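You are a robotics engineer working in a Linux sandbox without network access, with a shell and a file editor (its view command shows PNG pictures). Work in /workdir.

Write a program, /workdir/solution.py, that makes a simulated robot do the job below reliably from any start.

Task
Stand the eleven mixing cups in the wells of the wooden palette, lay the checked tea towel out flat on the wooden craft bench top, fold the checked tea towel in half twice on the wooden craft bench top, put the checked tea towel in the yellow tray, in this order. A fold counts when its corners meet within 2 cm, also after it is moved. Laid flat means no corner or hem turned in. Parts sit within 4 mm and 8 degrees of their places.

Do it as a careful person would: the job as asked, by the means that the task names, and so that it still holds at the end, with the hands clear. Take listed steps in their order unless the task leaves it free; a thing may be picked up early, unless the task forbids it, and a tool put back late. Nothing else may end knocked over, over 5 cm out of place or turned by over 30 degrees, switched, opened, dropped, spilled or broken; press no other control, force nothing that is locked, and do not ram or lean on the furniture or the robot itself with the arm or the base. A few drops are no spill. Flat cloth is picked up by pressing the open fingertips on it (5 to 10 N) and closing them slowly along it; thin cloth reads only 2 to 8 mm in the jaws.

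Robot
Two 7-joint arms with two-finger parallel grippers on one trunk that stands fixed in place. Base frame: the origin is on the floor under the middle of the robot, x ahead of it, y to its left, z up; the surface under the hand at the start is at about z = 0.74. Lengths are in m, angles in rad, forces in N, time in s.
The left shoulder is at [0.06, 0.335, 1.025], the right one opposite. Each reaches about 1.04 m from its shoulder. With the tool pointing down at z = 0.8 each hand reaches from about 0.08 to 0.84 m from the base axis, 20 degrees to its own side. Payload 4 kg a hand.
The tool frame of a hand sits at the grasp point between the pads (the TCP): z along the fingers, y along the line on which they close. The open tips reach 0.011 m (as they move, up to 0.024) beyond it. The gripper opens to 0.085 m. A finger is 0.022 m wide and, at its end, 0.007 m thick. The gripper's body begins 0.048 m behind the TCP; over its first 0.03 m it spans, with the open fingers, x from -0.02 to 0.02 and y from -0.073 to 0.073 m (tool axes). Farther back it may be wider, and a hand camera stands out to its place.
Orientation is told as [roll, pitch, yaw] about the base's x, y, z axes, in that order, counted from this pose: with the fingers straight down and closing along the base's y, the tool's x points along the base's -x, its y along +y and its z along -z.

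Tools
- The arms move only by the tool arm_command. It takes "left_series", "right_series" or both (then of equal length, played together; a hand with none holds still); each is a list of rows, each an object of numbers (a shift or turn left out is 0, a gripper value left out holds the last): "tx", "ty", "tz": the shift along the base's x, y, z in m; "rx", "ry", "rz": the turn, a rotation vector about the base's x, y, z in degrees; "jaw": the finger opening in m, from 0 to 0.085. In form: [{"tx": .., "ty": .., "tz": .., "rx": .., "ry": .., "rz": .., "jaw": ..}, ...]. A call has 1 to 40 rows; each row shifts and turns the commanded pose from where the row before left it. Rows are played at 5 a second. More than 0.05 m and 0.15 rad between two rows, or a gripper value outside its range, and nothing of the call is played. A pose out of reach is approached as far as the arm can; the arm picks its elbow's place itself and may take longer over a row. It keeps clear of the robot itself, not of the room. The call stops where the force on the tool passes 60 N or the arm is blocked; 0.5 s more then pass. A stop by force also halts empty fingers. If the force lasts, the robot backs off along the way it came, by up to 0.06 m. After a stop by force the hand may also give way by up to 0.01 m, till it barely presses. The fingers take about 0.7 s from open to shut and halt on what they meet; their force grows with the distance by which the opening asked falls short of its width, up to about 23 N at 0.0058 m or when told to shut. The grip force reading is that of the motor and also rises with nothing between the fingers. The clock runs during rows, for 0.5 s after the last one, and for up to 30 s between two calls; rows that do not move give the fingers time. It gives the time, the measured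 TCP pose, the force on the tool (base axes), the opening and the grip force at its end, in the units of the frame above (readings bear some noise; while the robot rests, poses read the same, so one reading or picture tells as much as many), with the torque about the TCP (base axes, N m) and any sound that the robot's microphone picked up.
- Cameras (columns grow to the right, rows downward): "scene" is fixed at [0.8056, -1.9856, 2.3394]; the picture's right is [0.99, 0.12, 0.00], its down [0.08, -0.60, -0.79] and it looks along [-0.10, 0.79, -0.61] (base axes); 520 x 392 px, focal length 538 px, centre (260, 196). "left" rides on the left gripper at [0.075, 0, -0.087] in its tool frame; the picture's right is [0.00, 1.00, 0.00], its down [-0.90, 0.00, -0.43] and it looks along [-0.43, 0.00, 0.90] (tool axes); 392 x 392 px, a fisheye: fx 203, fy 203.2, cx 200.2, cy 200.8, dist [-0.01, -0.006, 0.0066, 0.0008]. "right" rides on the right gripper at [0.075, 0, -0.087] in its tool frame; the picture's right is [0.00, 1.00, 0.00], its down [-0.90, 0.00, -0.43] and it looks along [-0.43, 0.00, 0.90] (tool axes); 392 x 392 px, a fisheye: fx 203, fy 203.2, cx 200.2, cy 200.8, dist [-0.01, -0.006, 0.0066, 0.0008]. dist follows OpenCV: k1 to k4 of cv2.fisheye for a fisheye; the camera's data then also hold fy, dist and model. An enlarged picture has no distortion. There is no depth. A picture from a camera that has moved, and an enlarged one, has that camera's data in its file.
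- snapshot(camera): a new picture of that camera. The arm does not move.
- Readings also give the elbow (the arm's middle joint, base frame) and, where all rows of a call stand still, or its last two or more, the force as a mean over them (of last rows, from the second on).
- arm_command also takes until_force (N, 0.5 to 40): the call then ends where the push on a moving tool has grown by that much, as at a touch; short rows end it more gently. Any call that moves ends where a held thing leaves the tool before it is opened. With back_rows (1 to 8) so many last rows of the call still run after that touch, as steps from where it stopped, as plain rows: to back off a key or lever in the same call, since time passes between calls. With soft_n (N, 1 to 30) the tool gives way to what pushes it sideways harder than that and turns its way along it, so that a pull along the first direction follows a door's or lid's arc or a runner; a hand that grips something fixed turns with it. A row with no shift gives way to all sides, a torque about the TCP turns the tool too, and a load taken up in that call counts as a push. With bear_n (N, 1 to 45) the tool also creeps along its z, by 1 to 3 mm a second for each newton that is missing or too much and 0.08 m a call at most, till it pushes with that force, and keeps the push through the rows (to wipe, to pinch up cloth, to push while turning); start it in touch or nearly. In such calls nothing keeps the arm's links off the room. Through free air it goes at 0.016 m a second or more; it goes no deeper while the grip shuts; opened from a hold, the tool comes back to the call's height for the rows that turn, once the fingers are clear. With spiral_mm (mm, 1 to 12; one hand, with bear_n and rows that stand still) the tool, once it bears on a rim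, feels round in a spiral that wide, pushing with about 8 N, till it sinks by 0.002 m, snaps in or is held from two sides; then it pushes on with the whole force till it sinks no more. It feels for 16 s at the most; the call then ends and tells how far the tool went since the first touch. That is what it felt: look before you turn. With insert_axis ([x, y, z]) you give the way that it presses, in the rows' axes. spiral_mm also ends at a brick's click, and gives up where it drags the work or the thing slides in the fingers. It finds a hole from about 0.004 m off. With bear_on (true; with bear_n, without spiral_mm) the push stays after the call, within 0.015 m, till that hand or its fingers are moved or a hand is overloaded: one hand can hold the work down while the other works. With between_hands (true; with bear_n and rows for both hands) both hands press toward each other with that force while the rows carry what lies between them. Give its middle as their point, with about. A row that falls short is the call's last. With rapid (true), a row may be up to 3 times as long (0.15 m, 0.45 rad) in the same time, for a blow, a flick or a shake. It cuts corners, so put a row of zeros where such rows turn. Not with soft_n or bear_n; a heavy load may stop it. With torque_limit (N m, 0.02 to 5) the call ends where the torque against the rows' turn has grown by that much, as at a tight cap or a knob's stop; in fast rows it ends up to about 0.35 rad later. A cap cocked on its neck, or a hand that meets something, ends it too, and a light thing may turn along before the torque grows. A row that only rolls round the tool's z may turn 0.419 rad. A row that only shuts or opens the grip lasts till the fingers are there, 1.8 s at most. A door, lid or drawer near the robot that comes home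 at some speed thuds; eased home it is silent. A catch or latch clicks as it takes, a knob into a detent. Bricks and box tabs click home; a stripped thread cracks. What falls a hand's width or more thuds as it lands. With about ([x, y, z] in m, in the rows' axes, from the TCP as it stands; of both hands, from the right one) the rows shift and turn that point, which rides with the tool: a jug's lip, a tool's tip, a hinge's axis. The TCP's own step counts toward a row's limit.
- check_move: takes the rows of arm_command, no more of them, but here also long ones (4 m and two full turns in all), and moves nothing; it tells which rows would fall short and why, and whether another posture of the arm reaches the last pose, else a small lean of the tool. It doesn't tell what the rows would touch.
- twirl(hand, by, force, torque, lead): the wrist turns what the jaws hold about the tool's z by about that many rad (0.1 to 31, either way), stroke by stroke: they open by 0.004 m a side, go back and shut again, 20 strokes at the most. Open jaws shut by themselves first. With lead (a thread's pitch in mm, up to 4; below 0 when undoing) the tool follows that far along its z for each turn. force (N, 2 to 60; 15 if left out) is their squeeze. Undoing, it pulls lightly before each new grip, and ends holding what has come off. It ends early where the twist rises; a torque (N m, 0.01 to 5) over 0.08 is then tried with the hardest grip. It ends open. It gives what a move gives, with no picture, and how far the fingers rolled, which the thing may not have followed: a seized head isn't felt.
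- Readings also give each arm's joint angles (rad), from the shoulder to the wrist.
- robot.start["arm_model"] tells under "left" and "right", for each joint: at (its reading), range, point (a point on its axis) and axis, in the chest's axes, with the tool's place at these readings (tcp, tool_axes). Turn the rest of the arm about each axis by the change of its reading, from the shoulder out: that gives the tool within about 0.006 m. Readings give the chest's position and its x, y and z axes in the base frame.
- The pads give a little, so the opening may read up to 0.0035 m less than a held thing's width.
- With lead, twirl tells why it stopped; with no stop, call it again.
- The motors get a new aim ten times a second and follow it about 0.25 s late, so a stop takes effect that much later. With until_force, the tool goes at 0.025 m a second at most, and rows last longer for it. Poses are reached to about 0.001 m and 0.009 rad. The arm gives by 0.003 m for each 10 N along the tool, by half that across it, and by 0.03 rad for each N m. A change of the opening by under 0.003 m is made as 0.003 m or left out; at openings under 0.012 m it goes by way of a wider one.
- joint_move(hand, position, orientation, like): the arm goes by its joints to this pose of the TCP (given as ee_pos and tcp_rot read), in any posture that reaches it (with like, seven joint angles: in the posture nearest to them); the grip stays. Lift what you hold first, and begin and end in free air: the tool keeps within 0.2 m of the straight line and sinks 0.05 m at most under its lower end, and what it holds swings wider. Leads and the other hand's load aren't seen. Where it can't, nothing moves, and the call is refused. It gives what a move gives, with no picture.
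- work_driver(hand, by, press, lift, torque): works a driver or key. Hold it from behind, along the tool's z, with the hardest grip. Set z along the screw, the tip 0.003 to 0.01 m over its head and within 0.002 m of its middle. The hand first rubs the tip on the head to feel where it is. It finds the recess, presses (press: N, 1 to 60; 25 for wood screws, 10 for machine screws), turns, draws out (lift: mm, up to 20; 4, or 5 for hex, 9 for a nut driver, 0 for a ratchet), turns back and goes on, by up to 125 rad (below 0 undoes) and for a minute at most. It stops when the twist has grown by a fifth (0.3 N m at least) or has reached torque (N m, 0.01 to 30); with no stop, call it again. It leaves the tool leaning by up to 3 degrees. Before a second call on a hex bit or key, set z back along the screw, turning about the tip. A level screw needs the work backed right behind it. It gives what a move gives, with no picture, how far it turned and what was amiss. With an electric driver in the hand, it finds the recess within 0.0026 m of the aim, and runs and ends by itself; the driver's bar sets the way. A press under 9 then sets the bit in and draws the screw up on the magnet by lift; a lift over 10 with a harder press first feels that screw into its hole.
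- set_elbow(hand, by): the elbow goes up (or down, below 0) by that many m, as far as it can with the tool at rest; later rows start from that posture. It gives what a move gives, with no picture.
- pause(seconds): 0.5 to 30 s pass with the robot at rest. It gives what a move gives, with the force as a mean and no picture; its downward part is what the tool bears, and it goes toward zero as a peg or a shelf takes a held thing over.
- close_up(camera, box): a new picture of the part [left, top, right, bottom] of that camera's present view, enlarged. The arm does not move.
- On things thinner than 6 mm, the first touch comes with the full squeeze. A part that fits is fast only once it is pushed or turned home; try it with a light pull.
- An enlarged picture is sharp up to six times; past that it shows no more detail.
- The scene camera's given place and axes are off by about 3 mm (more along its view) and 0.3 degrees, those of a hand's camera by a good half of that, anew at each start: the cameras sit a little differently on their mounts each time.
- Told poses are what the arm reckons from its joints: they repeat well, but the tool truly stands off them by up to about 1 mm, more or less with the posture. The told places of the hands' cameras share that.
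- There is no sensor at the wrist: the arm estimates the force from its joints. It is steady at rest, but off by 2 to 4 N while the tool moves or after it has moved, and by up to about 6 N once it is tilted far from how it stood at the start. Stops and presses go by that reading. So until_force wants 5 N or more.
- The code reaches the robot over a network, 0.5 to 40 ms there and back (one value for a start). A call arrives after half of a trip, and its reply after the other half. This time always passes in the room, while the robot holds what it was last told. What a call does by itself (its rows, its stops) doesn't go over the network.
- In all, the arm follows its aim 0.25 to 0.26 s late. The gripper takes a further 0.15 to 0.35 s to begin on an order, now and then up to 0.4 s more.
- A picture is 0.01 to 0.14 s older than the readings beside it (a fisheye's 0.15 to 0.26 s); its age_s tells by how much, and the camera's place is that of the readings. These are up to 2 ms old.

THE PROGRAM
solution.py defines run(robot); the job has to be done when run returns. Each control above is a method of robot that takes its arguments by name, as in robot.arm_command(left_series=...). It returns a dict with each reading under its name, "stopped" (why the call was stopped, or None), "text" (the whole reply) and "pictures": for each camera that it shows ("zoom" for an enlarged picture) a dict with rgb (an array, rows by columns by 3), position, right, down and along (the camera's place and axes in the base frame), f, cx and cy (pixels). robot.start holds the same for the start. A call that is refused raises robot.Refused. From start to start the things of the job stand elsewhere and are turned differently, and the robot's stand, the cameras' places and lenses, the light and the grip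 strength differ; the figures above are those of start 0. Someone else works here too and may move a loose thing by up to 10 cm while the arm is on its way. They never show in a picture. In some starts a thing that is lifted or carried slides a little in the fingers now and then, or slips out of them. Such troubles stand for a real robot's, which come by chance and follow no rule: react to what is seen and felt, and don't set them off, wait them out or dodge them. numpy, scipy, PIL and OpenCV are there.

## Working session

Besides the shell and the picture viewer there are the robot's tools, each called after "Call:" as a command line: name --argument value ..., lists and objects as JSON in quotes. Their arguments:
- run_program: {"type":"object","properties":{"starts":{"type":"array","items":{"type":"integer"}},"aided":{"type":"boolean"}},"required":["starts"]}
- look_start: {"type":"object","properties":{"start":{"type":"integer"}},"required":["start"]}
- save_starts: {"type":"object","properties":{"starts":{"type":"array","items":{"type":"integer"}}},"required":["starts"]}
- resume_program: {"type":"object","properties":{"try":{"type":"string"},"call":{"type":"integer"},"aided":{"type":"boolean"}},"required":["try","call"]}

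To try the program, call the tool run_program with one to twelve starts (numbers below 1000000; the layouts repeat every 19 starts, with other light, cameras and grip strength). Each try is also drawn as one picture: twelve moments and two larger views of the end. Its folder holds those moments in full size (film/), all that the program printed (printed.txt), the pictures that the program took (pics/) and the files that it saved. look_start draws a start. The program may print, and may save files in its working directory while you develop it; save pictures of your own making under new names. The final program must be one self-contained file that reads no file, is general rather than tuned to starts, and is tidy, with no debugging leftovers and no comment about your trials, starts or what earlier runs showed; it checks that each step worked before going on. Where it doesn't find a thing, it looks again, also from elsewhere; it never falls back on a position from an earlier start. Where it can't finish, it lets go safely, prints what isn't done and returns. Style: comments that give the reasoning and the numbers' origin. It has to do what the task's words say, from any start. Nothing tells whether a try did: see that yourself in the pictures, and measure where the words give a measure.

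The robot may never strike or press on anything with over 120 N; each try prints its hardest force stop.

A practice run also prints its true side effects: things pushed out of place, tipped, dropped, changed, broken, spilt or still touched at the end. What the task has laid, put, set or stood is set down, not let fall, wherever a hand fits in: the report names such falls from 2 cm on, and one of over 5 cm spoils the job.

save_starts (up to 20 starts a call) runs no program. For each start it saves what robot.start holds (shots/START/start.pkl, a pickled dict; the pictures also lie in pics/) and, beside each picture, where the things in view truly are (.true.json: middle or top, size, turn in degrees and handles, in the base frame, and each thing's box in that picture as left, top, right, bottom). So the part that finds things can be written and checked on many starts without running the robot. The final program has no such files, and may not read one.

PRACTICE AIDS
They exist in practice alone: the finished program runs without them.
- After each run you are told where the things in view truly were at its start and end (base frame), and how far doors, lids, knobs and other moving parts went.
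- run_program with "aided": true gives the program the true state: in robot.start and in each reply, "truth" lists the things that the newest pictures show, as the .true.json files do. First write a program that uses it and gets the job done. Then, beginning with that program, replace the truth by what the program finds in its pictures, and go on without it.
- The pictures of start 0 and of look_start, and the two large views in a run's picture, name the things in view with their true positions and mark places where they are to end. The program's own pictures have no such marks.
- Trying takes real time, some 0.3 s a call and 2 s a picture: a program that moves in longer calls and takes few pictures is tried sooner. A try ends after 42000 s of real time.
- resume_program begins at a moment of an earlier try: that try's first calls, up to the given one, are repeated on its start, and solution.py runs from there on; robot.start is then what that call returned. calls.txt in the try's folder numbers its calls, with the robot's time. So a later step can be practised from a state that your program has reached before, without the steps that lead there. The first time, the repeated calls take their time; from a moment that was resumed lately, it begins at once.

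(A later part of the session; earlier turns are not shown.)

```bash
cd /workdir && cat src/p7*.py
```

```text
# ----------------------------------------------------------------------------------------
# Handling the towel
# ----------------------------------------------------------------------------------------

PINCH_FORCE = 9       # the upper end of the 5 to 10 N that flat cloth wants
PLEAT_OPENING = 0.04  # a narrower pinch raises too little cloth, a wider one bunches it
CORNER_INSET = 0.035  # a corner pinched within 2.5 cm of its point may stay creased for good
LEAST_SPAN = 0.21     # at 0.185 m the two cameras touch
LEAST_CLEARANCE = 0.015
HEM_FLAP = 0.052      # from the hem to the inner finger; the outer one is just on the cloth


@dataclass
class Lane:
    """The free strip of bench between the board and the tray."""
    edge_x: float
    right_y: float
    tray: Rectangle

    @property
    def left_y(self):
        return self.tray.corners[:, 1].min()

    @property
    def middle(self):
        return np.array([self.place(TOWEL_LENGTH)[0], (self.right_y + self.left_y) / 2])

    def place(self, depth):
        """Where the flat towel's centre belongs if it measures `depth` along x: clear of the
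        bench's edge and the robot, within reach of upright hands, and next to the board."""
        spare = (TOWEL_LENGTH - depth) / 4
        return np.array([max(self.edge_x + 0.025, 0.36) + spare + depth / 2,
                         self.right_y + 0.04 + TOWEL_LENGTH / 2])

    def has_room(self, point):
        """Whether a finger can come down here, on the bench or in the tray."""
        in_lane = self.right_y + 0.01 < point[1] < self.left_y + 0.1 and point[0] > self.edge_x + 0.008
        from_tray = self.tray.outside(point)
        return from_tray < -0.018 or (in_lane and from_tray > 0.015)


@dataclass
class Grip:
    """Where a hand pinches up a pleat."""
    hand: str
    point: np.ndarray
    along: np.ndarray   # the pleat's direction; the cloth hangs straight if it faces the other hand
    inward: np.ndarray  # from the hem into the cloth; zero where there is no hem to go by
    opening: float
    flap: float = 0.0   # the cloth between the hem and the inner finger
    heading: float = None  # if the hand is to keep it; else it turns to face the other hand
    lean: int = 0       # towards the heading, as far as the reach allows
    top: float = 0.0    # how high the cloth may be piled there
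    travel: tuple = (0.0, 0.0)  # how far it is to slide, for which it needs reach too

    @classmethod
    def on_hem(cls, hand, hem_point, along, cloth_point, opening, flap):
        """One finger behind the other as seen from the hem."""
        inward = np.sign(cross(along, cloth_point - hem_point)) * direction(bearing(along) + 90)
        return cls(hand, hem_point + (flap - opening / 2) * inward, along, inward, opening, flap)

    @classmethod
    def on_tip(cls, hand, tip, inward, depth=0.055, opening=0.055):
        """Crosswise, this far in from a tip. Wide open, it takes hold of any number of layers."""
        return cls(hand, tip.point + depth * inward, inward, np.zeros(2), opening, top=0.1 * depth)

    @classmethod
    def on_corner(cls, hand, corner, inset):
        if not corner.real:
            return cls.on_tip(hand, corner, corner.inward, 0.05)
        along, across = corner.hems
        return cls.on_hem(hand, corner.point + inset * along, along, corner.point + across,
                          PLEAT_OPENING, HEM_FLAP)

    def fingers(self):
        """Where the two open tips come down."""
        out = (self.opening + FINGER_THICKNESS) / 2 * direction(bearing(self.along) + 90)
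        return self.point + [out, -out]

    def headings(self):
        """The heading for pinching, and the one that turns the pleat to the other hand. The
        camera goes on the inner side unless the wrist's range of 175 degrees forbids it."""
        if self.heading is not None:
            return self.heading, self.heading
        for flip in (0, 180):
            facing = (flip - 90) * SIDE[self.hand]
            heading = wrap(bearing(self.along) + flip, facing)
            if abs(heading - azimuth(self.hand, self.point)) < 155:
                break
        return heading, facing

    def pose(self, height):
        """With the open tips this high over the bench. Both tips must press alike, so the hand
        may lean only about the line on which they close."""
        heading = self.headings()[0]
        for lean in sorted(range(-30, 35, 5), key=lambda lean: abs(lean - self.lean)):
            z = BENCH_Z + height + FINGER_WIDTH / 2 * abs(direction(lean)[1])
            pose = tool_pose(at_height(self.point, z), heading, lean, offset=(0, 0, tip_length(self.opening)))
            if in_reach(self.hand, pose) and in_reach(self.hand, shifted(pose, *self.travel)):
                return pose
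        raise Trouble(f"the {self.hand} hand cannot pinch at {np.round(self.point, 2)}")


class Ridge:
    """A pleat right across the towel, which both hands move as one piece and lay along a way."""

    def __init__(self, grips, way):
        self.grips, self.way = grips, way
        self.middle = (grips[0].point + grips[1].point) / 2
        # It turns square to the way; in doubt so that the left hand comes to the left.
        angle = wrap(bearing(grips[0].point - grips[1].point), 90)
        self.turn = wrap(bearing(way) + 90, 90 + 0.7 * (angle - 90), 180) - angle

    def pose(self, grip, middle, height, tilt=0.0, turned=1.0):
        """At a station: the middle between the fingertips, their height, how far the crest is
        tilted forwards, and how much of the turn is made."""
        turn = Rotation.from_euler("z", turned * self.turn, degrees=True)
        roll = Rotation.from_rotvec(tilt * np.cross(UP, at_height(self.way, 0)), degrees=True)
        axes = (roll * turn).as_matrix() @ tool_axes(tool_pose(np.zeros(3), grip.heading, grip.lean))
        corner = FINGER_WIDTH / 2 * abs(axes[2, 0])
        tip = at_height(middle, BENCH_Z + height + corner) + turn.apply(at_height(grip.point - self.middle, 0))
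        return pose_of(tip - axes @ SHUT_TIP, axes, grip.heading + turned * self.turn)

    def paths(self, stations):
        return {grip.hand: [self.pose(grip, *station) for station in stations] for grip in self.grips}

    def can_follow(self, stations):
        """The last joint ends at 175 degrees, and it must spin where the wrist is nearly straight."""
        for station in stations:
            poses = {grip.hand: self.pose(grip, *station) for grip in self.grips}
            bends, twists = np.transpose([wrist_angles(hand, pose) for hand, pose in poses.items()])
            if bends.min() < 10 or np.abs(twists).max() > 155 or clearance(poses) < LEAST_CLEARANCE \
                    or not all(in_reach(hand, pose) for hand, pose in poses.items()):
                return False
        return True


class ClothHands:
    """What the hands can do with the towel."""

    def __init__(self, eyes, lane):
        self.eyes, self.arms, self.lane = eyes, eyes.arms, lane
        self.held = {}
        self.track = lane.middle[1]  # the y between the hands while they hold the towel spread
        self.drawn = None  # the way in which it was drawn out, if one hand put it down last

    def rest(self, hand):
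        self.arms.move({hand: resting_pose(hand, -90 * SIDE[hand])}, rapid=True)

    def look(self, spot=None, height=0.43, z=CLOTH_Z):
        """A sharp top view of the whole towel, which is searched for if it is not at the spot.
        The right camera is the calibrated one, but only the left one gets over the tray."""
        lane = self.lane
        search = [lane.middle, lane.tray.centre, lane.middle - [0, 0.3], lane.middle + [0.2, 0]]
        spot = search.pop(0) if spot is None else spot
        for centred in (False, True):
            view = None
            while view is None:
                hand = "left" if spot[1] > lane.left_y - 0.05 else "right"
                hand = OTHER[hand] if hand in self.held else hand
                poses = {hand: viewing_pose(hand, spot, height, -90 * SIDE[hand])}
                if not self.held:
                    poses[OTHER[hand]] = resting_pose(OTHER[hand], 90 * SIDE[hand])
                self.arms.move(poses, jaw=JAW_MAX, rapid=True)
                pictures = [self.eyes.snapshot(hand)]
                try:
                    view = TowelView(pictures, (lane.edge_x - 0.02, spot[1] - 0.4),
                                     (1.0, spot[1] + 0.4), lane.edge_x)
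                except OutOfSight:
                    if self.held or not search:
                        raise
                    spot = search.pop(0)
            low, high = view.edge.min(axis=0) - 0.025, view.edge.max(axis=0) + 0.025
            if self.held or centred or not view.cut_off.any():
                break
            spot = (low + high + view.edge[view.cut_off].mean(axis=0)) / 3
        pictures += self.eyes.tiles(hand, low, high, z)
        view = TowelView(pictures, low, high, lane.edge_x, z)
        dev_towel(view, pictures, lane)  # DEV
        return view

    def can_pinch(self, grips, onward=None):
        """Whether the hands can take these grips, and go on along paths."""
        try:
            paths = {grip.hand: [grip.pose(0.09), grip.pose(0.0)] for grip in grips}
        except Trouble:
            return False
        poses = {hand: self.arms.aim[hand] for hand in self.held}
        poses.update({hand: path[-1] for hand, path in paths.items()})
        if len(poses) == 2 and clearance(poses) < LEAST_CLEARANCE:
            return False
        for hand, path in (onward or {}).items():
            paths[hand] += path
        fingers = np.vstack([grip.fingers() for grip in grips])
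        return all(map(self.lane.has_room, fingers)) and self.arms.can_move(paths)

    def approach(self, grips):
        self.arms.move({grip.hand: grip.pose(0.09) for grip in grips}, rapid=True,
                       jaw={grip.hand: grip.opening for grip in grips})
        self.arms.move({grip.hand: [grip.pose(grip.top + height) for height in (0.025, 0.012, 0.005)]
                        for grip in grips})

    def slide(self, grips, *shifts):
        """Press the open tips on the cloth and slide it: it clings to them better than to the
        bench. Each of the shifts holds one vector for each grip, counted from its start."""
        self.approach(grips)
        hands = [grip.hand for grip in grips]
        self.arms.set_jaws(hands, *[grips[0].opening] * 3, bear_n=6)
        self.arms.move({hand: [shifted(self.arms.aim[hand], *shift) for shift in path]
                        for hand, *path in zip(hands, *shifts)}, step=0.015, bear_n=6)
        log('slid', [self.arms.force(h) for h in hands])  # DEV
        self.arms.shift(hands, z=0.08)

    def press_tip(self, corner):
        """Stroke the shut fingers outwards over a corner whose tip stands up, and press it down."""
        hand = "left" if corner.point[1] > self.lane.middle[1] else "right"
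        grip = Grip(hand, corner.point + 0.032 * corner.inward, direction(bearing(corner.inward) + 90),
                    np.zeros(2), 0.0, travel=-0.024 * corner.inward)
        log('== press', corner.point)  # DEV
        self.rest(OTHER[hand])
        if self.can_pinch([grip]):
            self.approach([grip])
            self.arms.shift([hand], *grip.travel, step=0.006)
            self.arms.set_jaws([hand], 0, 0, 0, bear_n=6)
            log('pressed', self.arms.force(hand), self.tip(hand))  # DEV
            self.arms.shift([hand], z=0.08)

    def pinch(self, grips):
        """Press the open tips on the cloth and shut them slowly. At a hem the hand moves inward
        as they shut, so that the inner finger stands still and pins the towel where it lies."""
        arms = self.arms
        self.approach(grips)
        steps = round(max(grip.opening for grip in grips) / 0.005)
        pressing = 6 + round(max(grip.top for grip in grips) / 0.003)  # it creeps 3 mm a row
        series = {}
        for grip in grips:
            widths = np.linspace(grip.opening, 0, steps + 1)[1:]
            # A row without any shift would wait a second for the fingers.
            shift = at_height(grip.inward * grip.opening / 2 / steps, -0.0001)
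            closing = [dict(zip(ROW_KEYS, shift.tolist()), jaw=width) for width in widths.tolist()]
            series[f"{grip.hand}_series"] = [{"jaw": grip.opening}] * pressing + closing + [{"jaw": 0}] * 3
        stopped = arms.call("arm_command", **series, bear_n=PINCH_FORCE)["stopped"]
        for grip in grips:
            arms.resync(grip.hand)
            self.held[grip.hand] = grip
        log('pinched', [(g.hand, g.point, arms.opening(g.hand), arms.force(g.hand), arms.aim[g.hand][2]) for g in grips])  # DEV
        if stopped:
            self.let_go(grip.hand for grip in grips)
            raise Slipped(stopped)
        self.check_hold(0.0013)
        arms.shift([grip.hand for grip in grips], z=0.02, step=0.011)
        log('  lifted', [arms.opening(g.hand) for g in grips])  # DEV
        self.check_hold(0.0013)
        self.drawn = np.zeros(2)

    def check_hold(self, least=0.0005):
        """A full pleat keeps the jaws 1.5 mm or more apart; empty, they read 0."""
        for hand in self.held:
            if self.arms.opening(hand) < least:
                raise Slipped(f"the {hand} hand holds no cloth")

    def let_go(self, hands):
        hands = list(hands)
        self.arms.set_jaws(hands, 0.055)
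        for hand in hands:
            self.held.pop(hand, None)
        self.arms.shift(hands, z=0.08, step=0.025)

    def holding_pose(self, hand, xy, height):
        return reaching_pose(hand, at_height(xy, BENCH_Z + height), self.held[hand].headings()[1], SHUT_TIP)

    def side_by_side(self, span, *stations):
        """Paths of both hands, a span apart, through stations given as (x, height)."""
        return {hand: [self.holding_pose(hand, (x, self.track + SIDE[hand] * span / 2), height)
                       for x, height in stations] for hand in HANDS}

    def plan_ridge(self, ends, opening, way, stations):
        """How to hold a ridge at its two ends: with the hands as upright as they can be if they
        are to take it through the stations without touching each other."""
        for leans in sorted(itertools.product(range(0, 40, 10), repeat=2), key=np.linalg.norm):
            for order, flips in itertools.product((1, -1), itertools.product((1, -1), repeat=2)):
                grips = []
                for hand, point, lean, flip in zip(HANDS, ends[::order], leans, flips):
                    along = flip * unit(np.mean(ends, axis=0) - point)
                    heading = wrap(bearing(along), azimuth(hand, point))
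                    grips.append(Grip(hand, point, along, np.zeros(2), opening, heading=heading, lean=flip * lean))
                ridge = Ridge(grips, way)
                if ridge.can_follow([(ridge.middle, 0, 0, 0), *stations]) \
                        and self.can_pinch(grips, ridge.paths(stations)):
                    log('  ridge', [(g.hand, g.point, round(g.heading), g.lean) for g in grips])  # DEV
                    return ridge
        raise Trouble("the two hands find no room on the towel")

    def clamp(self, ridge, stations):
        """Take a fold by its faces. The stations lead from above it down to the bench in front
        of it, on till it lies between the fingers, and on while they shut."""
        arms, opening = self.arms, ridge.grips[0].opening
        arms.move(ridge.paths(stations[:1]), jaw=opening, rapid=True)
        arms.move(ridge.paths(stations[1:-2]), step=0.008)
        hand_shot(arms, 'left', 'in', (110, 150, 290, 330)); log_towel('in')  # DEV
        for station, width in zip(stations[-2:], (0.6 * opening, 0.2 * opening)):
            arms.move(ridge.paths([station]), jaw=width)
        arms.set_jaws(HANDS, 0, 0)
        self.held = {grip.hand: grip for grip in ridge.grips}
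        hand_shot(arms, 'left', 'shut', (110, 150, 290, 330)); log('clamped', [(arms.opening(h), arms.force(h)) for h in HANDS]); log_towel('shut')  # DEV
        self.check_hold(0.0013)

    def carry(self, ridge, stations):
        self.arms.move(ridge.paths(stations), step=0.02)
        log('  tips', [self.tip(h) for h in self.held], [self.arms.opening(h) for h in self.held]); log_towel('carried')  # DEV
        self.check_hold()

    def leave(self, ridge):
        """Open the jaws a little and draw them off forwards, so that the ridge tips over that way."""
        self.arms.set_jaws(HANDS, 0.03)
        self.held.clear()
        self.arms.move({hand: [shifted(self.arms.aim[hand], *ahead * ridge.way, up)
                               for ahead, up in ((0.04, 0.025), (0.06, 0.09))] for hand in HANDS}, step=0.015)

    def tip(self, hand):
        pose = self.arms.pose(hand)
        return pose[:3] + tool_axes(pose) @ SHUT_TIP

    def span(self):
        return np.linalg.norm(self.tip("left") - self.tip("right"))

    def diagonal(self, hand):
        """The far and the near end of a hand's longest way across the lane."""
        side, y = SIDE[hand], self.lane.middle[1]
        return np.array([[0.74, y - 0.13 * side], [max(self.lane.edge_x + 0.03, 0.33), y + 0.22 * side]])

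    def trail(self, hand):
        """Let the towel hang from one hand, so that a corner is lowest, and draw it across the
        lane on a shallow slope: friction rolls that corner out flat. Returns the way drawn."""
        start, end = self.diagonal(hand)
        clear = TOWEL_DIAGONAL + 0.01
        self.arms.move({hand: [self.holding_pose(hand, self.lane.middle, 0.3),
                               self.holding_pose(hand, start, clear)]})
        log_towel('hang')  # DEV
        self.arms.move({hand: [self.holding_pose(hand, start, clear - 0.06),
                               self.holding_pose(hand, (start + end) / 2, 0.28),
                               self.holding_pose(hand, end, 0.13)]}, step=0.035)
        self.check_hold()
        return start, end

    def put_down(self, hand):
        """Draw the towel out on the bench at its full length, and let go."""
        far, near = self.diagonal(hand)
        self.arms.move({hand: [self.holding_pose(hand, near, 0.34),
                               self.holding_pose(hand, far + 0.1 * (near - far), 0.03)]})
        self.let_go([hand])
        self.drawn = unit(far - near)

    def hang(self, way, span):
        """Lift the towel clear with both hands, at the place from which it will be laid. The
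        hands swing into line about their middle, so that they keep their distance."""
        middle = self.lane.middle[0]
        top = (middle - 0.24 if way > 0 else middle + 0.27, TOWEL_LENGTH)
        paths = self.side_by_side(span, (middle, 0.25), top)
        halfway = {hand: (self.arms.aim[hand] + paths[hand][0]) / 2 for hand in HANDS}
        apart = (halfway["left"] - halfway["right"])[:3]
        for hand in HANDS:
            paths[hand].insert(0, shifted(halfway[hand], *SIDE[hand] * (span * unit(apart) - apart) / 2))
        self.arms.move(paths)
        self.check_hold()

    def stretch(self, way):
        """Hang the towel and draw it taut; returns a span at which it is just slack again."""
        self.hang(way, max(self.span() - 0.015, LEAST_SPAN))
        more = (TOWEL_DIAGONAL - self.span()) / 2
        self.arms.move({hand: self.holding_pose(hand, self.tip(hand)[:2] + [0, SIDE[hand] * more], TOWEL_LENGTH)
                        for hand in HANDS}, step=0.005, until_force=6)
        log('  stretched', self.span(), self.arms.force('left'), self.arms.force('right')); log_towel()  # DEV
        self.check_hold()
        return max(self.span() - 0.012, LEAST_SPAN)

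    def draw_over_edge(self, span, depth):
        """Let the lower hem hang 4 cm below the bench top and draw it up over the near edge,
        which catches and opens a tip that is tucked under too tightly to roll out."""
        edge, low = self.lane.edge_x, depth - HEM_FLAP - 0.045
        out = (edge - 0.028, low + 0.07)
        drawing = self.side_by_side(span, out, (out[0], low), (edge + 0.035, low), (edge + 0.15, low + 0.01))
        if self.arms.can_move(drawing):
            log('== edge')  # DEV
            self.arms.move(self.side_by_side(span, out), step=0.02)
            self.check_hold()
            self.arms.move(drawing, step=0.01)

    def lay(self, way, span, depth, end):
        """Lay down the towel, which hangs `depth` low, while the hands move to x = `end`: away
        from the robot (way 1) or towards it (way -1)."""
        start, _, z = self.tip("left")
        if all(grip.flap for grip in self.held.values()):  # going back a little spreads the flap
            last = [(end + way * 0.02, 0.028), (end + way * 0.01, 0.012), (end - way * 0.008, 0.004)]
        else:  # a corner may dangle under a hand, and is not to be creased
            last = [(end - way * 0.03, 0.03), (end, 0.018)]
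        self.arms.move(self.side_by_side(span, (start, min(depth - 0.02, z - BENCH_Z)), *last), step=0.03)
        log_towel('laid')  # DEV
        self.check_hold()
        self.let_go(HANDS)
```

```bash
cd /workdir && cat src/p8*.py
```

```text
# ----------------------------------------------------------------------------------------
# Spreading and folding
# ----------------------------------------------------------------------------------------

SMOOTHING = 0.07  # rolls out a hem that is tucked under by half of that
FOLD_DRAG = 0.10  # how much further the hands go than the hanging halves are long
PACKET_SIZE = (TOWEL_LENGTH / 2, TOWEL_WIDTH / 2)
FLAT_MISFIT = 0.18  # at a corner; one with its very tip turned in has 0.28 or more
TIME_LIMIT = 2400   # s; the job takes about 850 s, and folding afresh 350 s more


def lies_flat(view, misfit):
    """Whether all of the towel shows, each corner has its pattern and each hem its full length."""
    if not view.is_open:
        return False
    points = np.array([corner.point for corner in view.outer_corners])
    sides = np.sort(np.linalg.norm(np.roll(points, -1, axis=0) - points, axis=1))
    short = np.max(np.repeat([TOWEL_WIDTH, TOWEL_LENGTH], 2) - sides)
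    log('sides', view.share, sides, [round(corner.misfit, 2) for corner in view.outer_corners])  # DEV
    return short < misfit / 20 and max(corner.misfit for corner in view.outer_corners) < misfit


def first_in_reach(hands, options):
    """The first set of grips that the hands can take."""
    return next(filter(hands.can_pinch, options), None)


def hem_grips(hem):
    """The ways to take a hem's ends with the arms uncrossed. For a hem that runs away from the
    robot, the arm on its side of the lane has the most room at the near end."""
    chord, middle = hem.ends[0].point - hem.ends[1].point, hem.ends[0].point + hem.ends[1].point
    order = 1 if chord[1] - 0.3 * np.sign(middle[1]) * chord[0] > 0 else -1
    # A short stretch ends before the corner, so that its second end needs no inset.
    insets = CORNER_INSET, np.clip(hem.length - CORNER_INSET - LEAST_SPAN, 0, CORNER_INSET)
    for step in (order, -order):
        grips = [Grip.on_corner(*hold) for hold in zip(HANDS, hem.ends[::step], insets[::step])]
        apart = grips[0].point - grips[1].point
        if apart[1] > -0.3 * hem.length and np.linalg.norm(apart) > LEAST_SPAN - 0.005:
            yield grips


def way_to_lay(grips):
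    """The way that leaves the same side of the towel up, so that the held hem falls forward."""
    left, right = grips
    return 1 if cross(left.point - right.point, left.inward + right.inward) > 0 else -1


def lay_by_hem(hands, hem, grips, over_edge=False):
    """Hung by one hem, the towel falls open, and it is then drawn on to the bench. All of it
    comes to lie flat but for the hem in the hands."""
    left, right = grips
    way = 1 if over_edge else way_to_lay(grips)
    span = max(np.linalg.norm(left.point - right.point) - 0.004, LEAST_SPAN)
    # Where the hands hold only a part of the hem, the rest needs room beyond its second end.
    rest_side = np.sign((hem.ends[1].point - hem.ends[0].point) @ (left.point - right.point))
    hands.track = hands.lane.place(TOWEL_WIDTH)[1] - rest_side * hem.flat * (TOWEL_LENGTH - hem.length) / 3
    log('== by hem', round(span,3), way, [(g.opening, g.flap) for g in grips])  # DEV
    hands.pinch(grips)
    if left.flap and right.flap:
        hands.hang(way, span)
    else:  # a crumpled end may hide any length of hem
        span = hands.stretch(way)
    depth = TOWEL_WIDTH if span > TOWEL_WIDTH - 0.02 else TOWEL_LENGTH
    if over_edge:
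        hands.draw_over_edge(span, depth)
    beyond = depth / 2 + SMOOTHING - max(left.flap, right.flap)
    hands.lay(way, span, depth, hands.lane.place(depth)[0] + way * beyond)


def lay_afresh(hands, view, misses, mendings):
    """Lay the towel by its best hem within reach, or after a miss by the next best; returns
    whether there is one. If it lay flat but for a corner, it goes over the bench's edge. A
    picture does not tell to which side a tip is turned in, so the sides take turns."""
    options = [(hem, grips) for hem in view.hems[misses % 3:] for grips in hem_grips(hem)]
    if view.is_open:
        options.sort(key=lambda option: (not view.is_whole(option[0]),
                                         way_to_lay(option[1]) != (-1) ** mendings))
    for hem, grips in options:
        if hands.can_pinch(grips):
            lay_by_hem(hands, hem, grips, view.is_open and view.is_whole(hem))
            return True
    return False


def smooth(hands, view, flat):
    """Slide a nearly flat towel by the hem that lies best, so that the opposite one trails and
    rolls out; unlike a pinch, this leaves no crease. Returns whether it could be done."""
    if view.share < 0.62:
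        return False
    for hem in view.hems:
        if not hem.flat or abs(hem.ends[0].hems[0][1]) < 0.9:
            continue
        breadth, depth = (TOWEL_LENGTH, TOWEL_WIDTH)[::1 if hem.length > 6.2 * CHECK else -1]
        along, across = hem.ends[0].hems
        square = np.array([[0, np.sign(along[1])], [np.sign(across[0]), 0]])
        goal = hands.lane.place(depth) - np.array([breadth, depth]) / 2 @ square
        if hem.length < breadth - 0.01:  # it must be laid again, which is easiest where it is
            goal[1] = hem.ends[0].point[1]
        pull = (hem.ends[0].point - goal) @ square[1]
        if flat and pull < 0:
            continue
        if not flat:
            goal -= max(SMOOTHING - 0.01 - pull, 0) * square[1]
        along = unit(hem.ends[1].point - hem.ends[0].point)
        turn = np.transpose([along, unit(across - across @ along * along)]) @ square
        grips = first_in_reach(hands, (
            [replace(grip, travel=goal + (grip.point - hem.ends[0].point) @ turn - grip.point)
             for grip in grips] for grips in hem_grips(hem)))
        if grips and goal[0] > hands.lane.edge_x:
            log('== smooth', round(hem.length/CHECK,1), goal - hem.ends[0].point)  # DEV
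            shifts = np.array([grip.travel for grip in grips])
            hands.slide(grips, shifts / 2 - 0.025 * square[0], shifts)
            return True
    return False


def take_heap(hands, view, misses):
    """By the tip that most likely is a corner, or after a miss by the next best."""
    def merit(tip):
        jut = tip.point - view.centre
        trailed = 0 if untouched else -jut @ hands.drawn
        return 0.3 * tip.real - 0.15 * tip.misfit + np.linalg.norm(jut) + trailed

    log('== unravel', misses)  # DEV
    # The heap as it was found hides its corners up to 6 cm in from its tips. A narrow pinch
    # takes only the top layer, so that the rest can fall open, but it may miss.
    untouched = hands.drawn is None
    opening = PLEAT_OPENING + 0.015 * (misses % 2)
    if not untouched and not misses: opening = dev_choice('tipw')  # DEV
    options = [[Grip.on_tip(hand, tip, unit(view.centre - tip.point), 0.09 if untouched else 0.05, opening)]
               for tip in sorted(view.corners, key=merit, reverse=True)
               for hand in (HANDS if tip.point[1] > view.centre[1] else HANDS[::-1])]
    grips = first_in_reach(hands, options[misses % 6 // 2 * 2:] + options)
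    if not grips:
        raise Trouble("no tip of the towel is within reach")
    hands.rest(OTHER[grips[0].hand])
    hands.pinch(grips)


def unravel(hands):
    """Make the towel in one hand show a hem. Its lowest point is a corner, and stretched
    between the hand and that corner it drops two more corners, with their hems. If it hangs
    too short for two hands, it is put down, to be taken by that corner next."""
    (first,) = hands.held
    start, end = hands.trail(first)
    try:
        tips = hands.look((start + end) / 2, 0.33).corners
    except OutOfSight:
        tips = []
    tips.sort(key=lambda tip: tip.point @ unit(end - start) - 0.05 * tip.real)
    options = [Grip.on_tip(OTHER[first], tip, tip.inward, 0.055 - 0.01 * tip.real) for tip in tips[:2]]
    grips = first_in_reach(hands, ([grip] for grip in options if np.linalg.norm(
        at_height(grip.point, BENCH_Z) - hands.tip(first)) > LEAST_SPAN))
    if grips:
        hands.pinch(grips)
        hands.track = hands.lane.middle[1]
        hands.lay(1, hands.stretch(1), TOWEL_WIDTH, hands.lane.middle[0] + 0.13)
    else:
        log('== short', len(tips))  # DEV
        hands.rest(OTHER[first])
        hands.put_down(first)


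def recover(hands):
    """After a failed step, free the hands. Returns whether the towel had to be put down."""
    for hand in sorted(hands.held, key=hands.arms.opening):
        if hands.arms.opening(hand) < 0.0005 or len(hands.held) == 2 or hands.tip(hand)[2] < BENCH_Z + 0.05:
            hands.let_go([hand])
    hanging = list(hands.held)
    for hand in hanging:
        hands.rest(OTHER[hand])
        hands.put_down(hand)
    for hand in filter(hands.arms.is_flipped, HANDS):
        log('FLIPPED', hand)  # DEV
        hands.arms.go_home(hand)
    return bool(hanging)


def spread(hands):
    """Get the towel flat and into its place, and return the view of it."""
    misses = slides = mendings = 0
    pressed = False
    while hands.arms.time < TIME_LIMIT and misses < 12:
        try:
            if recover(hands):
                misses = 0
            view = hands.look()
            raised = [corner for corner in view.corners
                      if corner.real and view.shortfall(corner.point) > 0.0045]
            if view.is_open and raised and not pressed:
                pressed = True
                for corner in raised:
                    hands.press_tip(corner)
                continue
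            # The very tip of a corner may keep a crease that no laying takes out.
            flat = lies_flat(view, FLAT_MISFIT + np.interp(mendings, [0, 5, 8], [0, 0.07, 0.2]))
            if flat:
                depth = sum(view.box.size) - view.box.leftward[1]
                if np.linalg.norm(view.centre - hands.lane.place(depth)) < 0.03 or slides > 2:
                    return view
            else: dev_budget()  # DEV
            slides += 1
            if (flat or slides <= 1 + view.is_open) and smooth(hands, view, flat):
                continue
            slides, pressed = 0, False
            if not lay_afresh(hands, view, misses, mendings):
                take_heap(hands, view, misses)
                unravel(hands)
            misses, mendings = 0, mendings + view.is_open
        except Trouble as trouble:
            report(trouble)
            misses += 1
    raise Trouble("the towel does not lie flat")


def fold(hands, ends, opening, half, end, way, tilt):
    """Lift the towel by its centre line, so that its halves hang against each other, and lay
    them down together, with the hands going along a way to `end`. No hem is touched, and the
    pinched ridge becomes the fold. Returns where the towel then lies, and how far it was turned."""
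    line, hanging = np.mean(ends, axis=0), half - 0.4 * opening
    start = end - (hanging + FOLD_DRAG) * way
    lifting = [(line + (0.15 + 0.85 * share) * (start - line), hanging + 0.035, share * tilt, share)
               for share in np.linspace(0, 1, 5)]
    # The way sets out shallow, so that the hems are brushed backwards as they touch and do not buckle.
    laying = [(point, height, tilt) for point, height in (
        (start + 0.02 * way, hanging + 0.006), (start + 0.08 * way, hanging - 0.025),
        (end - 0.05 * way, 0.03), (end - 0.03 * way, 0.018), (end, 0.018))]
    ridge = hands.plan_ridge(ends, opening, way, lifting + laying)
    hands.pinch(ridge.grips)
    for h in HANDS * (half < 0.16): hand_shot(hands.arms, h, 'pleat', (120, 130, 280, 290))  # DEV
    hands.carry(ridge, lifting)
    scene_shot(hands.arms, at_height(start, BENCH_Z + half / 2), 0.18); hand_shot(hands.arms, 'right', 'held', (70, 60, 330, 320))  # DEV
    hands.carry(ridge, laying)
    hand_shot(hands.arms, 'right', 'laid', (70, 60, 330, 320))  # DEV
    hands.leave(ridge)
    return end - (hanging - half / 2) * way, ridge.turn


def fold_once(hands, sheet):
    """Across its length, so that the strip is wide enough for two hands again. It comes to lie
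    from left to right, close before the robot, where both arms reach all of it."""
    lane = hands.lane
    ends = np.array([sheet.find((TOWEL_LENGTH / 2, across)) for across in (0.04, TOWEL_WIDTH - 0.04)])
    end = np.array([max(lane.edge_x + 0.02, 0.35) + TOWEL_LENGTH / 2 - 0.012,
                    max(lane.right_y + 0.035 + TOWEL_WIDTH / 2, -0.04)])
    log('== fold 1', round(sheet.view.box.angle), (1000 * (ends - sheet.view.box.centre) @ sheet.axes[0]).round())  # DEV
    middle, turn = fold(hands, ends, PLEAT_OPENING, TOWEL_LENGTH / 2, end, direction(0), 20)
    # The half that hung behind lies on top. Counted from its other end, a hem's pattern is reversed.
    senses = [np.sign(direction(bearing(axis) + turn).sum()) for axis in sheet.axes]
    strip = replace(sheet, stripes=sheet.stripes * senses, size=sheet.size / (2, 1))
    return strip.seen_in(hands.look(middle, 0.35, CLOTH_Z + LAYER))


def fold_again(hands, strip):
    """Towards the tray. It takes a wide pinch to get hold of the lower layer too."""
    ends = np.array([strip.find((along, TOWEL_WIDTH / 2)) for along in (0.03, TOWEL_LENGTH / 2 - 0.035)])
    end = np.array([ends[:, 0].mean(), max(hands.lane.right_y + 0.235, -0.08)])
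    log('== fold 2', (1000 * (ends - strip.view.box.centre) @ strip.axes.T).round().tolist())  # DEV
    middle, _ = fold(hands, ends, 0.072, TOWEL_WIDTH / 2, end, direction(90), 25)
    packet = replace(strip, size=strip.size / (1, 2))
    return packet.seen_in(hands.look(middle, 0.3, CLOTH_Z + 3 * LAYER))


def put_in_tray(hands, view):
    """Take the folded towel by its last fold and draw it low over the rim of the tray, which
    stands next to it: if it hung, its inner layers could slide out. That fold is a loop 2 cm
    high, and tilted fingers get under it and over it, where a pinch would shift the layers."""
    way, extent = view.box.leftward
    edge, tilt, opening = view.box.centre + extent / 2 * way, 35, 0.03
    log('== carry')  # DEV
    cosine, sine = direction(tilt)

    def wedge(depth, width, height=0.0):
        """The station with the upper fingertips this far in from the edge, the lower ones on the bench."""
        return edge - (depth - width / 2 * cosine) * way, height + (FINGER_THICKNESS + width / 2) * sine, tilt

    depth = dev_choice('depth3')
    taking = [wedge(0.012, opening, 0.06), wedge(0.012, opening),
              *(wedge(depth, share * opening) for share in (1.0, 0.65, 0.3))]
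    end = hands.lane.tray.centre + (PACKET_SIZE[1] / 2 - 0.02) * way
    # Upright hands slacken the upper layers, which then ride on the lowest one.
    drawing = [(taking[-1][0], 0.016, 0), (edge, 0.05, 0), (end - 0.08 * way, 0.05, -5),
               (end - 0.02 * way, 0.03, -15), (end, 0.019, -15)]
    ends = edge + (PACKET_SIZE[0] / 2 - 0.033) * np.outer([1, -1], direction(bearing(way) - 90))
    ridge = hands.plan_ridge(ends, opening, way, taking + drawing)
    hands.clamp(ridge, taking)
    hands.carry(ridge, drawing[:3]); hand_shot(hands.arms, 'left', 'over', (70, 100, 330, 360)); drawing = drawing[3:]  # DEV
    hands.carry(ridge, drawing)
    hands.leave(ridge)
```

```bash
cd /workdir && cat src/p9*.py src/p6*.py
```

```text
# ----------------------------------------------------------------------------------------
# The job
# ----------------------------------------------------------------------------------------

STEPS = STAND, SPREAD, FOLD, PUT_AWAY = ("stand the cups in the wells", "lay the towel out flat",
                                         "fold the towel twice", "put the towel in the tray")
LANE_WIDTH = TOWEL_LENGTH + 0.12  # at first there may be as little as 0.26 m
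CORNER_GAP = 0.0175  # the 2 cm allowed, less the error of measuring it


class TowelJob:
    """The tray is slid aside to make room for the flat towel, and put back afterwards."""

    def __init__(self, eyes, board, edge_x, done):
        self.eyes, self.done = eyes, done
        eyes.arms.move({"right": resting_pose("right", 90)}, rapid=True)
        tray, _ = find_tray(eyes)
        self.lane = Lane(edge_x, board.corners[:, 1].max(), tray)
        self.hands = ClothHands(eyes, self.lane)
        self.tray_home = tray
        spare = max(self.lane.right_y + LANE_WIDTH + TRAY_SIZE[1] / 2 - tray.centre[1], 0)
        self.tray_aside = Rectangle(tray.centre + [0, spare], 0.0, TRAY_SIZE)

    def may_start_afresh(self):
        return self.eyes.arms.time < TIME_LIMIT - 500

    def move_tray(self, goal):
        recover(self.hands)
        self.hands.rest("right")
        tray, _ = find_tray(self.eyes, self.lane.tray.centre)
        self.lane.tray = slide_tray(self.eyes, tray, goal)

    def check_folds(self, packet):
        """A fold that is amiss cannot be mended. Only if there is no time to spread the towel
        afresh is it put away as it is."""
        self.done.discard(FOLD)
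        log('RESULT est', round(1000 * packet.corner_gap(), 1))  # DEV
        if packet.fills_its_size() and packet.corner_gap() < CORNER_GAP:
            self.done.add(FOLD)
        elif self.may_start_afresh():
            raise Trouble("the corners of the folded towel do not meet")

    def check_in_tray(self, packet):
        tray = self.lane.tray
        packet = packet.seen_in(self.hands.look(tray.centre, 0.3, TRAY_FLOOR_Z + 4 * LAYER))
        log('in tray by', tray.outside(packet.view.edge).max())  # DEV
        self.check_folds(packet)
        if tray.outside(packet.view.edge).max() > 0:
            raise Trouble("the towel is not all in the tray")

    def put_away(self, packet):
        view = packet.view
        beside = [view.box.centre[0], view.edge[:, 1].max() + 0.09 + TRAY_SIZE[1] / 2]
        self.move_tray(Rectangle(np.array(beside), 0.0, TRAY_SIZE))
        for _ in range(3):
            view = self.hands.look(view.centre, 0.3, CLOTH_Z + 3 * LAYER)
            self.check_folds(packet.seen_in(view))
            try:
                put_in_tray(self.hands, view)
                break
            except Slipped as trouble:
                report(trouble)
                recover(self.hands)
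        self.check_in_tray(packet)
        self.move_tray(self.tray_home)
        self.check_in_tray(packet)
        self.done.add(PUT_AWAY)

    def attempt(self):
        self.done -= {SPREAD, FOLD}
        self.move_tray(self.tray_aside)
        view = spread(self.hands)
        log('FLAT')  # DEV
        if lies_flat(view, FLAT_MISFIT + 0.07):
            self.done.add(SPREAD)
        strip = fold_once(self.hands, TopLayer.of_flat(view))
        if not strip.fills_its_size():
            raise Trouble("the corners of the first fold do not meet")
        packet = fold_again(self.hands, strip)
        self.check_folds(packet)
        self.put_away(packet)

    def do(self):
        for _ in range(10):
            try:
                self.attempt()
                return
            except Trouble as trouble:
                if not self.may_start_afresh():
                    print(f"Leaving the towel, because {trouble}.")
                    break
                report(trouble)
        self.done.discard(FOLD)
        self.move_tray(self.tray_home)


def withdraw(arms):
    """Set down whatever a hand may still hold, let go and clear the bench."""
    for hand in HANDS:
        try:
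            if arms.opening(hand) > 0.0005 and arms.readings[f"{hand}_gripper_force"] > 5:
                height = arms.aim[hand][2] - BENCH_Z - tip_length(0.0)
                arms.shift([hand], z=0.01 - height, until_force=8)
                arms.set_jaws([hand], arms.opening(hand) + 0.012)
            arms.shift([hand], z=max(BENCH_Z + 0.2 - arms.aim[hand][2], 0.0))
        except Trouble as trouble:
            print(f"The {hand} hand stays where it is, because {trouble}.")


def run(robot):
    eyes = Eyes(Arms(robot))
    done = set()
    try:
        for hand in reversed(HANDS):
            eyes.arms.go_home(hand)
            eyes.balance(hand)
        eyes.arms.move({"left": resting_pose("left")}, rapid=True)
        cups = CupJob(eyes)
        cups.do()
        dev_cups_result(eyes, cups)  # DEV
        done.add(STAND)
        towel = TowelJob(eyes, cups.board, cups.edge_x, done)
        DEV['towel'] = towel  # DEV
        towel.do()
        towel.hands.rest("left")
        done.discard(STAND)
        cups.do()  # the swinging towel may have brushed one
        dev_cups_result(eyes, cups)  # DEV
        done.add(STAND)
    except Trouble as trouble:
        print(f"Stopping, because {trouble}.")
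        log('STOP', trouble)  # DEV
        withdraw(eyes.arms)
    for step in STEPS:
        print(f"{'Done' if step in done else 'NOT done'}: {step}.")
# ----------------------------------------------------------------------------------------
# Seeing the towel
#
# It measures 8 x 6 checks. A pink stripe runs along two sides of every check, and stripes
# are red where they cross. So one corner has a stripe along both its hems, the opposite
# one along neither, and the other two along one hem each.
# ----------------------------------------------------------------------------------------

CHECK, STRIPE = 0.0488, 0.0145
TOWEL_LENGTH, TOWEL_WIDTH = 8 * CHECK, 6 * CHECK
TOWEL_DIAGONAL = np.hypot(TOWEL_LENGTH, TOWEL_WIDTH)
LAYER = 0.002
CLOTH_Z = BENCH_Z + LAYER
# The pattern's misfit is 0.06 to 0.13 at a flat corner and up to 0.2 at a wavy one. Where a
# fold only looks like a corner, it is 0.22 or more.
REAL_MISFIT = 0.21


def stripe_at(distance):
    """1 on a stripe and 0 off it, at this distance from a striped hem; blurred like a picture."""
    off_middle = np.abs(wrap(distance - STRIPE / 2, period=CHECK))
    return np.clip(0.5 + (STRIPE / 2 - off_middle) / 0.004, 0.0, 1.0)


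@dataclass
class Corner:
    """A point that juts out of the towel's outline."""
    point: np.ndarray
    hems: np.ndarray  # unit vectors along its two sides
    stripes: tuple    # for each, 1 if it sets out across a stripe, and -1 if across white
    misfit: float     # how unlike a real, flat corner it looks

    @property
    def real(self):
        return self.misfit < REAL_MISFIT

    @property
    def inward(self):
        return unit(self.hems.sum(axis=0))

    def facing(self, point):
        """The same corner, with that hem first which leads towards a point."""
        order = 1 if (self.hems[0] - self.hems[1]) @ (point - self.point) > 0 else -1
        return Corner(self.point, self.hems[::order], self.stripes[::order], self.misfit)


@dataclass
class Hem:
    """A stretch of hem by which the towel can be lifted."""
    ends: tuple  # as corners that face each other; the first one is real
    length: float

    @property
    def flat(self):
        return self.ends[1].real


class TowelView(TopView):
    """A top view with the towel picked out."""

    def __init__(self, pictures, low, high, edge_x, z=CLOTH_Z):
        super().__init__(pictures, low, high, z, 0.001)
        usable = self.seen & (self.xy[..., 0] > edge_x)
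        usable &= self.brightness > np.median(self.brightness[usable]) - 0.95  # no grippers
        # Wood is no more red than yellow; the squares are by 0.8, or by 0.5 when blurred.
        squares = opened(usable & (self.redness - self.yellowness > 0.35), 2)
        if self.area(squares) < STRIPE ** 2:
            raise OutOfSight("the towel is not in sight")
        # The cloth next to the red squares shows what its colours are in this light.
        beside = usable & (cv2.dilate(squares.astype(np.uint8), disc(12)) > 0)
        beside &= ~squares
        cloth_level = np.percentile(self.yellowness[beside], 35)
        paleness = np.clip((cloth_level + 0.16 - self.yellowness) / 0.12, 0.0, 1.0)
        pale = usable & (paleness > 0.5)
        pale &= self.redness > np.percentile(self.redness[beside & pale], 15) - 0.17  # not green
        pale = opened(pale | squares, 2)
        self.cloth = ndimage.binary_fill_holes(largest_part(closed(pale, 2), squares))
        self.bare = usable & (paleness < 0.5)
        self.cover = cv2.GaussianBlur(np.float32(~self.bare | self.cloth), (0, 0), 1.5)
        # 0 for white, 1 for pink and 2 for red: the number of stripes at each place.
        white = np.percentile(self.redness[self.cloth], 25)
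        self.stripes = np.interp(self.redness - white, [0.0, 0.165, 0.8], [0, 1, 2])
        self.edge = self.outline(self.cloth)
        self.centre = self.xy[self.cloth].mean(axis=0)
        self.cut_off = self.sample(ndimage.distance_transform_edt(self.seen), self.edge) < 6

    @cached_property
    def corners(self):
        """The sharp points of the outline, those most like a real corner first."""
        edge = ndimage.gaussian_filter1d(self.edge, 2.0, axis=0, mode="wrap")
        ahead, behind = np.roll(edge, -18, axis=0) - edge, np.roll(edge, 18, axis=0) - edge
        angles = np.degrees(np.arctan2(cross(ahead.T, behind.T), (ahead * behind).sum(axis=1)))
        angles %= 360
        sharpest = angles == ndimage.minimum_filter1d(angles, 25, mode="wrap")
        sharpest &= ~self.cut_off
        found = [self.match_corner(edge[i], bearing(ahead[i]), bearing(ahead[i]) + angles[i])
                 for i in np.flatnonzero(sharpest & (angles < max(135, angles.min() + 15)))]
        if not found:
            raise OutOfSight("no tip of the towel shows")
        return sorted(found, key=lambda corner: corner.misfit)

    def shortfall(self, point):
        """How near the outline comes to a point."""
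        return np.linalg.norm(self.edge - point, axis=1).min()

    def match_pattern(self, guess, u, v, depth, phase=0.0):
        """Fit a patch of the pattern, and any bare bench beside it, near a guess. Its points
        lie u and v along the guess's hems, and `depth` inside the cloth's edge."""
        on_cloth, by_hem = depth > 0.002, (depth < 0.01) & (u + v < 0.045) & (depth.min() < 0)
        cover = np.clip(0.5 + depth[by_hem] / 0.004, 0.0, 1.0)
        pattern = stripe_at(guess.stripes[0] * (u + phase)) + stripe_at(guess.stripes[1] * v)

        def placed(fit):
            hems = direction([bearing(hem) for hem in guess.hems] + fit[2:4]).T
            return guess.point + fit[:2], hems

        def misfits(fit):
            point, hems = placed(fit)
            xy = point + (np.stack([u, v], axis=1) * (1 + fit[4:])) @ hems
            return np.concatenate([
                (self.sample(self.stripes, xy) - pattern)[on_cloth] / np.sqrt(on_cloth.sum()),
                (self.sample(self.cover, xy[by_hem]) - cover) / np.sqrt(2 * by_hem.sum() + 1),
                # Cloth shears and wrinkles a little, but hardly stretches.
                [0.4 * hems[0] @ hems[1], *fit[4:]]])

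        best = least_squares(misfits, np.zeros(6), x_scale=[0.002, 0.002, 4, 4, 0.05, 0.05],
                             max_nfev=20, ftol=1e-3)
        return Corner(*placed(best.x), guess.stripes, float(np.linalg.norm(best.fun)))

    def match_corner(self, point, first, second):
        """The kind of corner that best fits a point of the outline whose sides run at these
        bearings."""
        u, v = np.mgrid[-0.009:0.075:0.003, -0.009:0.075:0.003]
        u, v = u[u + v < 0.105], v[u + v < 0.105]
        square = direction((first + second) / 2 + np.array([-45, 45])).T
        corner = min((self.match_pattern(Corner(point, square, stripes, 0), u, v, np.minimum(u, v))
                      for stripes in itertools.product((1, -1), repeat=2)),
                     key=lambda match: match.misfit)
        # The pattern fits a corner whose very tip is turned in, but the outline stops short.
        corner.misfit += 15 * max(self.shortfall(corner.point) - 0.005, 0)
        if not corner.real:
            corner.point, corner.hems = point, direction([first, second]).T
        return corner

    def follow_hem(self, corner):
        """Follow a real corner's first hem, half a check at a time, as far as the pattern fits,
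        and yield the stretches that end beside the bare bench. If nothing lies across the hem,
        the one to the crumpled tip at its other end comes last."""
        u, v = (grid.ravel() for grid in np.mgrid[-0.058:-0.003:0.003, 0.003:0.058:0.003])
        length, stride = 1.5 * CHECK, CHECK / 2
        end = replace(corner, point=corner.point + length * corner.hems[0])
        while length < TOWEL_LENGTH - stride / 2:
            guess = replace(end, point=end.point + stride * end.hems[0])
            match = self.match_pattern(guess, u, v, v, length + stride)
            if match.misfit > 0.3 or np.linalg.norm(match.point - guess.point) > 0.008:
                break
            end, length = match, length + stride
            beside, within = [[-0.005, -0.01], [-0.03, -0.01]], [[-0.006, 0.006]]
            if end.real and self.is_bare(end.point + beside @ end.hems) \
                    and not self.is_bare(end.point + within @ end.hems):
                yield Hem((corner, replace(end, hems=end.hems * [[-1], [1]])), length)
        for tip in self.corners:
            chord = tip.point - corner.point
            distance = np.linalg.norm(chord)
            if not tip.real and length < distance < TOWEL_LENGTH + 0.02 \
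                    and chord @ corner.hems[0] > distance * np.cos(np.radians(14)):
                beside = np.linspace(corner.point, tip.point, 10) - 0.02 * corner.hems[1]
                if length > 0.6 * distance or self.is_bare(beside):
                    yield Hem((corner, tip), distance)

    @cached_property
    def box(self):
        return Rectangle.around(self.edge)

    @cached_property
    def outer_corners(self):
        """The corners nearest to those of the box: near right, far right, far left, near left."""
        points = sorted(self.box.corners, key=lambda point: bearing(point - self.box.centre))
        return [min(self.corners, key=lambda corner, point=point: np.linalg.norm(corner.point - point))
                for point in points]

    @property
    def share(self):
        """How much of the towel's area it covers."""
        return self.area(self.cloth) / (TOWEL_LENGTH * TOWEL_WIDTH)

    @property
    def is_open(self):
        """Whether no more than a small corner can be turned in."""
        return bool(self.share > 0.97)

    def is_bare(self, points):
        return self.sample(self.cover, points).mean() < 0.25

    def is_whole(self, hem):
        end = hem.ends[1]
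        return hem.flat and self.is_bare(end.point + [[-0.01, 0.01], [-0.01, 0.03]] @ end.hems)

    @cached_property
    def hems(self):
        """The best first: a whole hem, else the longest; a crumpled end counts against it."""
        def merit(hem):
            quality = 1 + 2 * self.is_whole(hem) - sum(end.misfit for end in hem.ends)
            return hem.length + CHECK * hem.flat * quality

        found = [hem for corner in self.corners if corner.real for along in corner.hems
                 for hem in self.follow_hem(corner.facing(corner.point + along))]
        return sorted(found, key=merit, reverse=True)


@dataclass
class TopLayer:
    """The uppermost layer of the flat or folded towel. A place on it is counted from one of its
    corners, along the long hem and along the short one."""
    view: TowelView
    axes: np.ndarray
    stripes: np.ndarray  # as those of a corner
    size: np.ndarray

    @classmethod
    def of_flat(cls, view):
        corner = min(view.outer_corners, key=lambda corner: corner.misfit)
        axes = view.box.axes * np.sign(view.box.axes @ (view.centre - corner.point))[:, None]
        stripes = corner.facing(corner.point + axes[0]).stripes
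        return cls(view, axes, np.array(stripes), np.array([TOWEL_LENGTH, TOWEL_WIDTH]))

    def seen_in(self, view):
        """The same layer in a new view, with its corner at the near right."""
        left = view.box.leftward[0]
        return replace(self, view=view, axes=np.array([direction(bearing(left) - 90), left]))

    def find(self, place):
        """Where a place lies, by the phase of the stripes in the check around it. The outline
        alone would be misled by wrinkles, and by lower layers that stick out."""
        view = self.view
        guess = view.centre + (place - self.size / 2) @ self.axes
        local = (view.xy[view.cloth] - guess) @ self.axes.T
        weights = view.stripes[view.cloth] * (np.abs(local).max(axis=1) < CHECK / 2)
        wave = weights @ np.exp(2j * np.pi * (local + place - self.stripes * STRIPE / 2) / CHECK)
        return guess + np.angle(wave) / (2 * np.pi) * CHECK @ self.axes

    def outline(self):
        """That of all layers, as places on this one."""
        places = np.array(list(itertools.product(
            *(np.linspace(0.04, side - 0.04, round(side / CHECK)) for side in self.size))))
        points = at_height([self.find(place) for place in places], 1)
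        return at_height(self.view.edge, 1) @ np.linalg.lstsq(points, places, rcond=None)[0]

    def corner_gap(self):
        """How far apart the four corners of the twice folded towel lie. A longer layer shows in
        the outline. The lowest one may be shorter and hidden, but its corner is the mirror
        image of the top one in the second fold."""
        u, v = self.outline().T
        # A corner ends 1 to 2 mm short of where its hems would meet.
        top, longest = 0.0015 + np.array([(0, 0), (u[v < 0.04].min(), v[u < 0.04].min())])
        on_fold = (v > 0.75 * self.size[1]) & (u > 0.015) & (u < 0.15)
        slope, width = np.polyfit(u[on_fold], v[on_fold], 1)
        mirrored = -slope * TOWEL_WIDTH, 2 * width - TOWEL_WIDTH + 0.01  # the loop takes up 1 cm
        lowest = np.clip(mirrored, longest, (max(u.max() - self.size[0], longest[0]), np.inf))
        log('  layers', (np.array([top, longest, lowest]) * 1000).round().tolist())  # DEV
        return max(np.linalg.norm(a - b) for a, b in itertools.combinations((top, longest, lowest), 2))

    def fills_its_size(self):
        """Layers that miss each other by 2 cm make the towel 1 cm larger if they lie in line,
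        and widen the box around it if they lie askew."""
        view = self.view
        sides = np.sqrt(12 * np.linalg.eigvalsh(np.cov(view.xy[view.cloth].T)))  # of a rectangle
        body, box = sides - sorted(self.size), np.sort(view.box.size) - sorted(self.size)
        dev_gap(view, body, box)  # DEV
        return np.abs(body).max() < 0.009 and box.max() < 0.017
```

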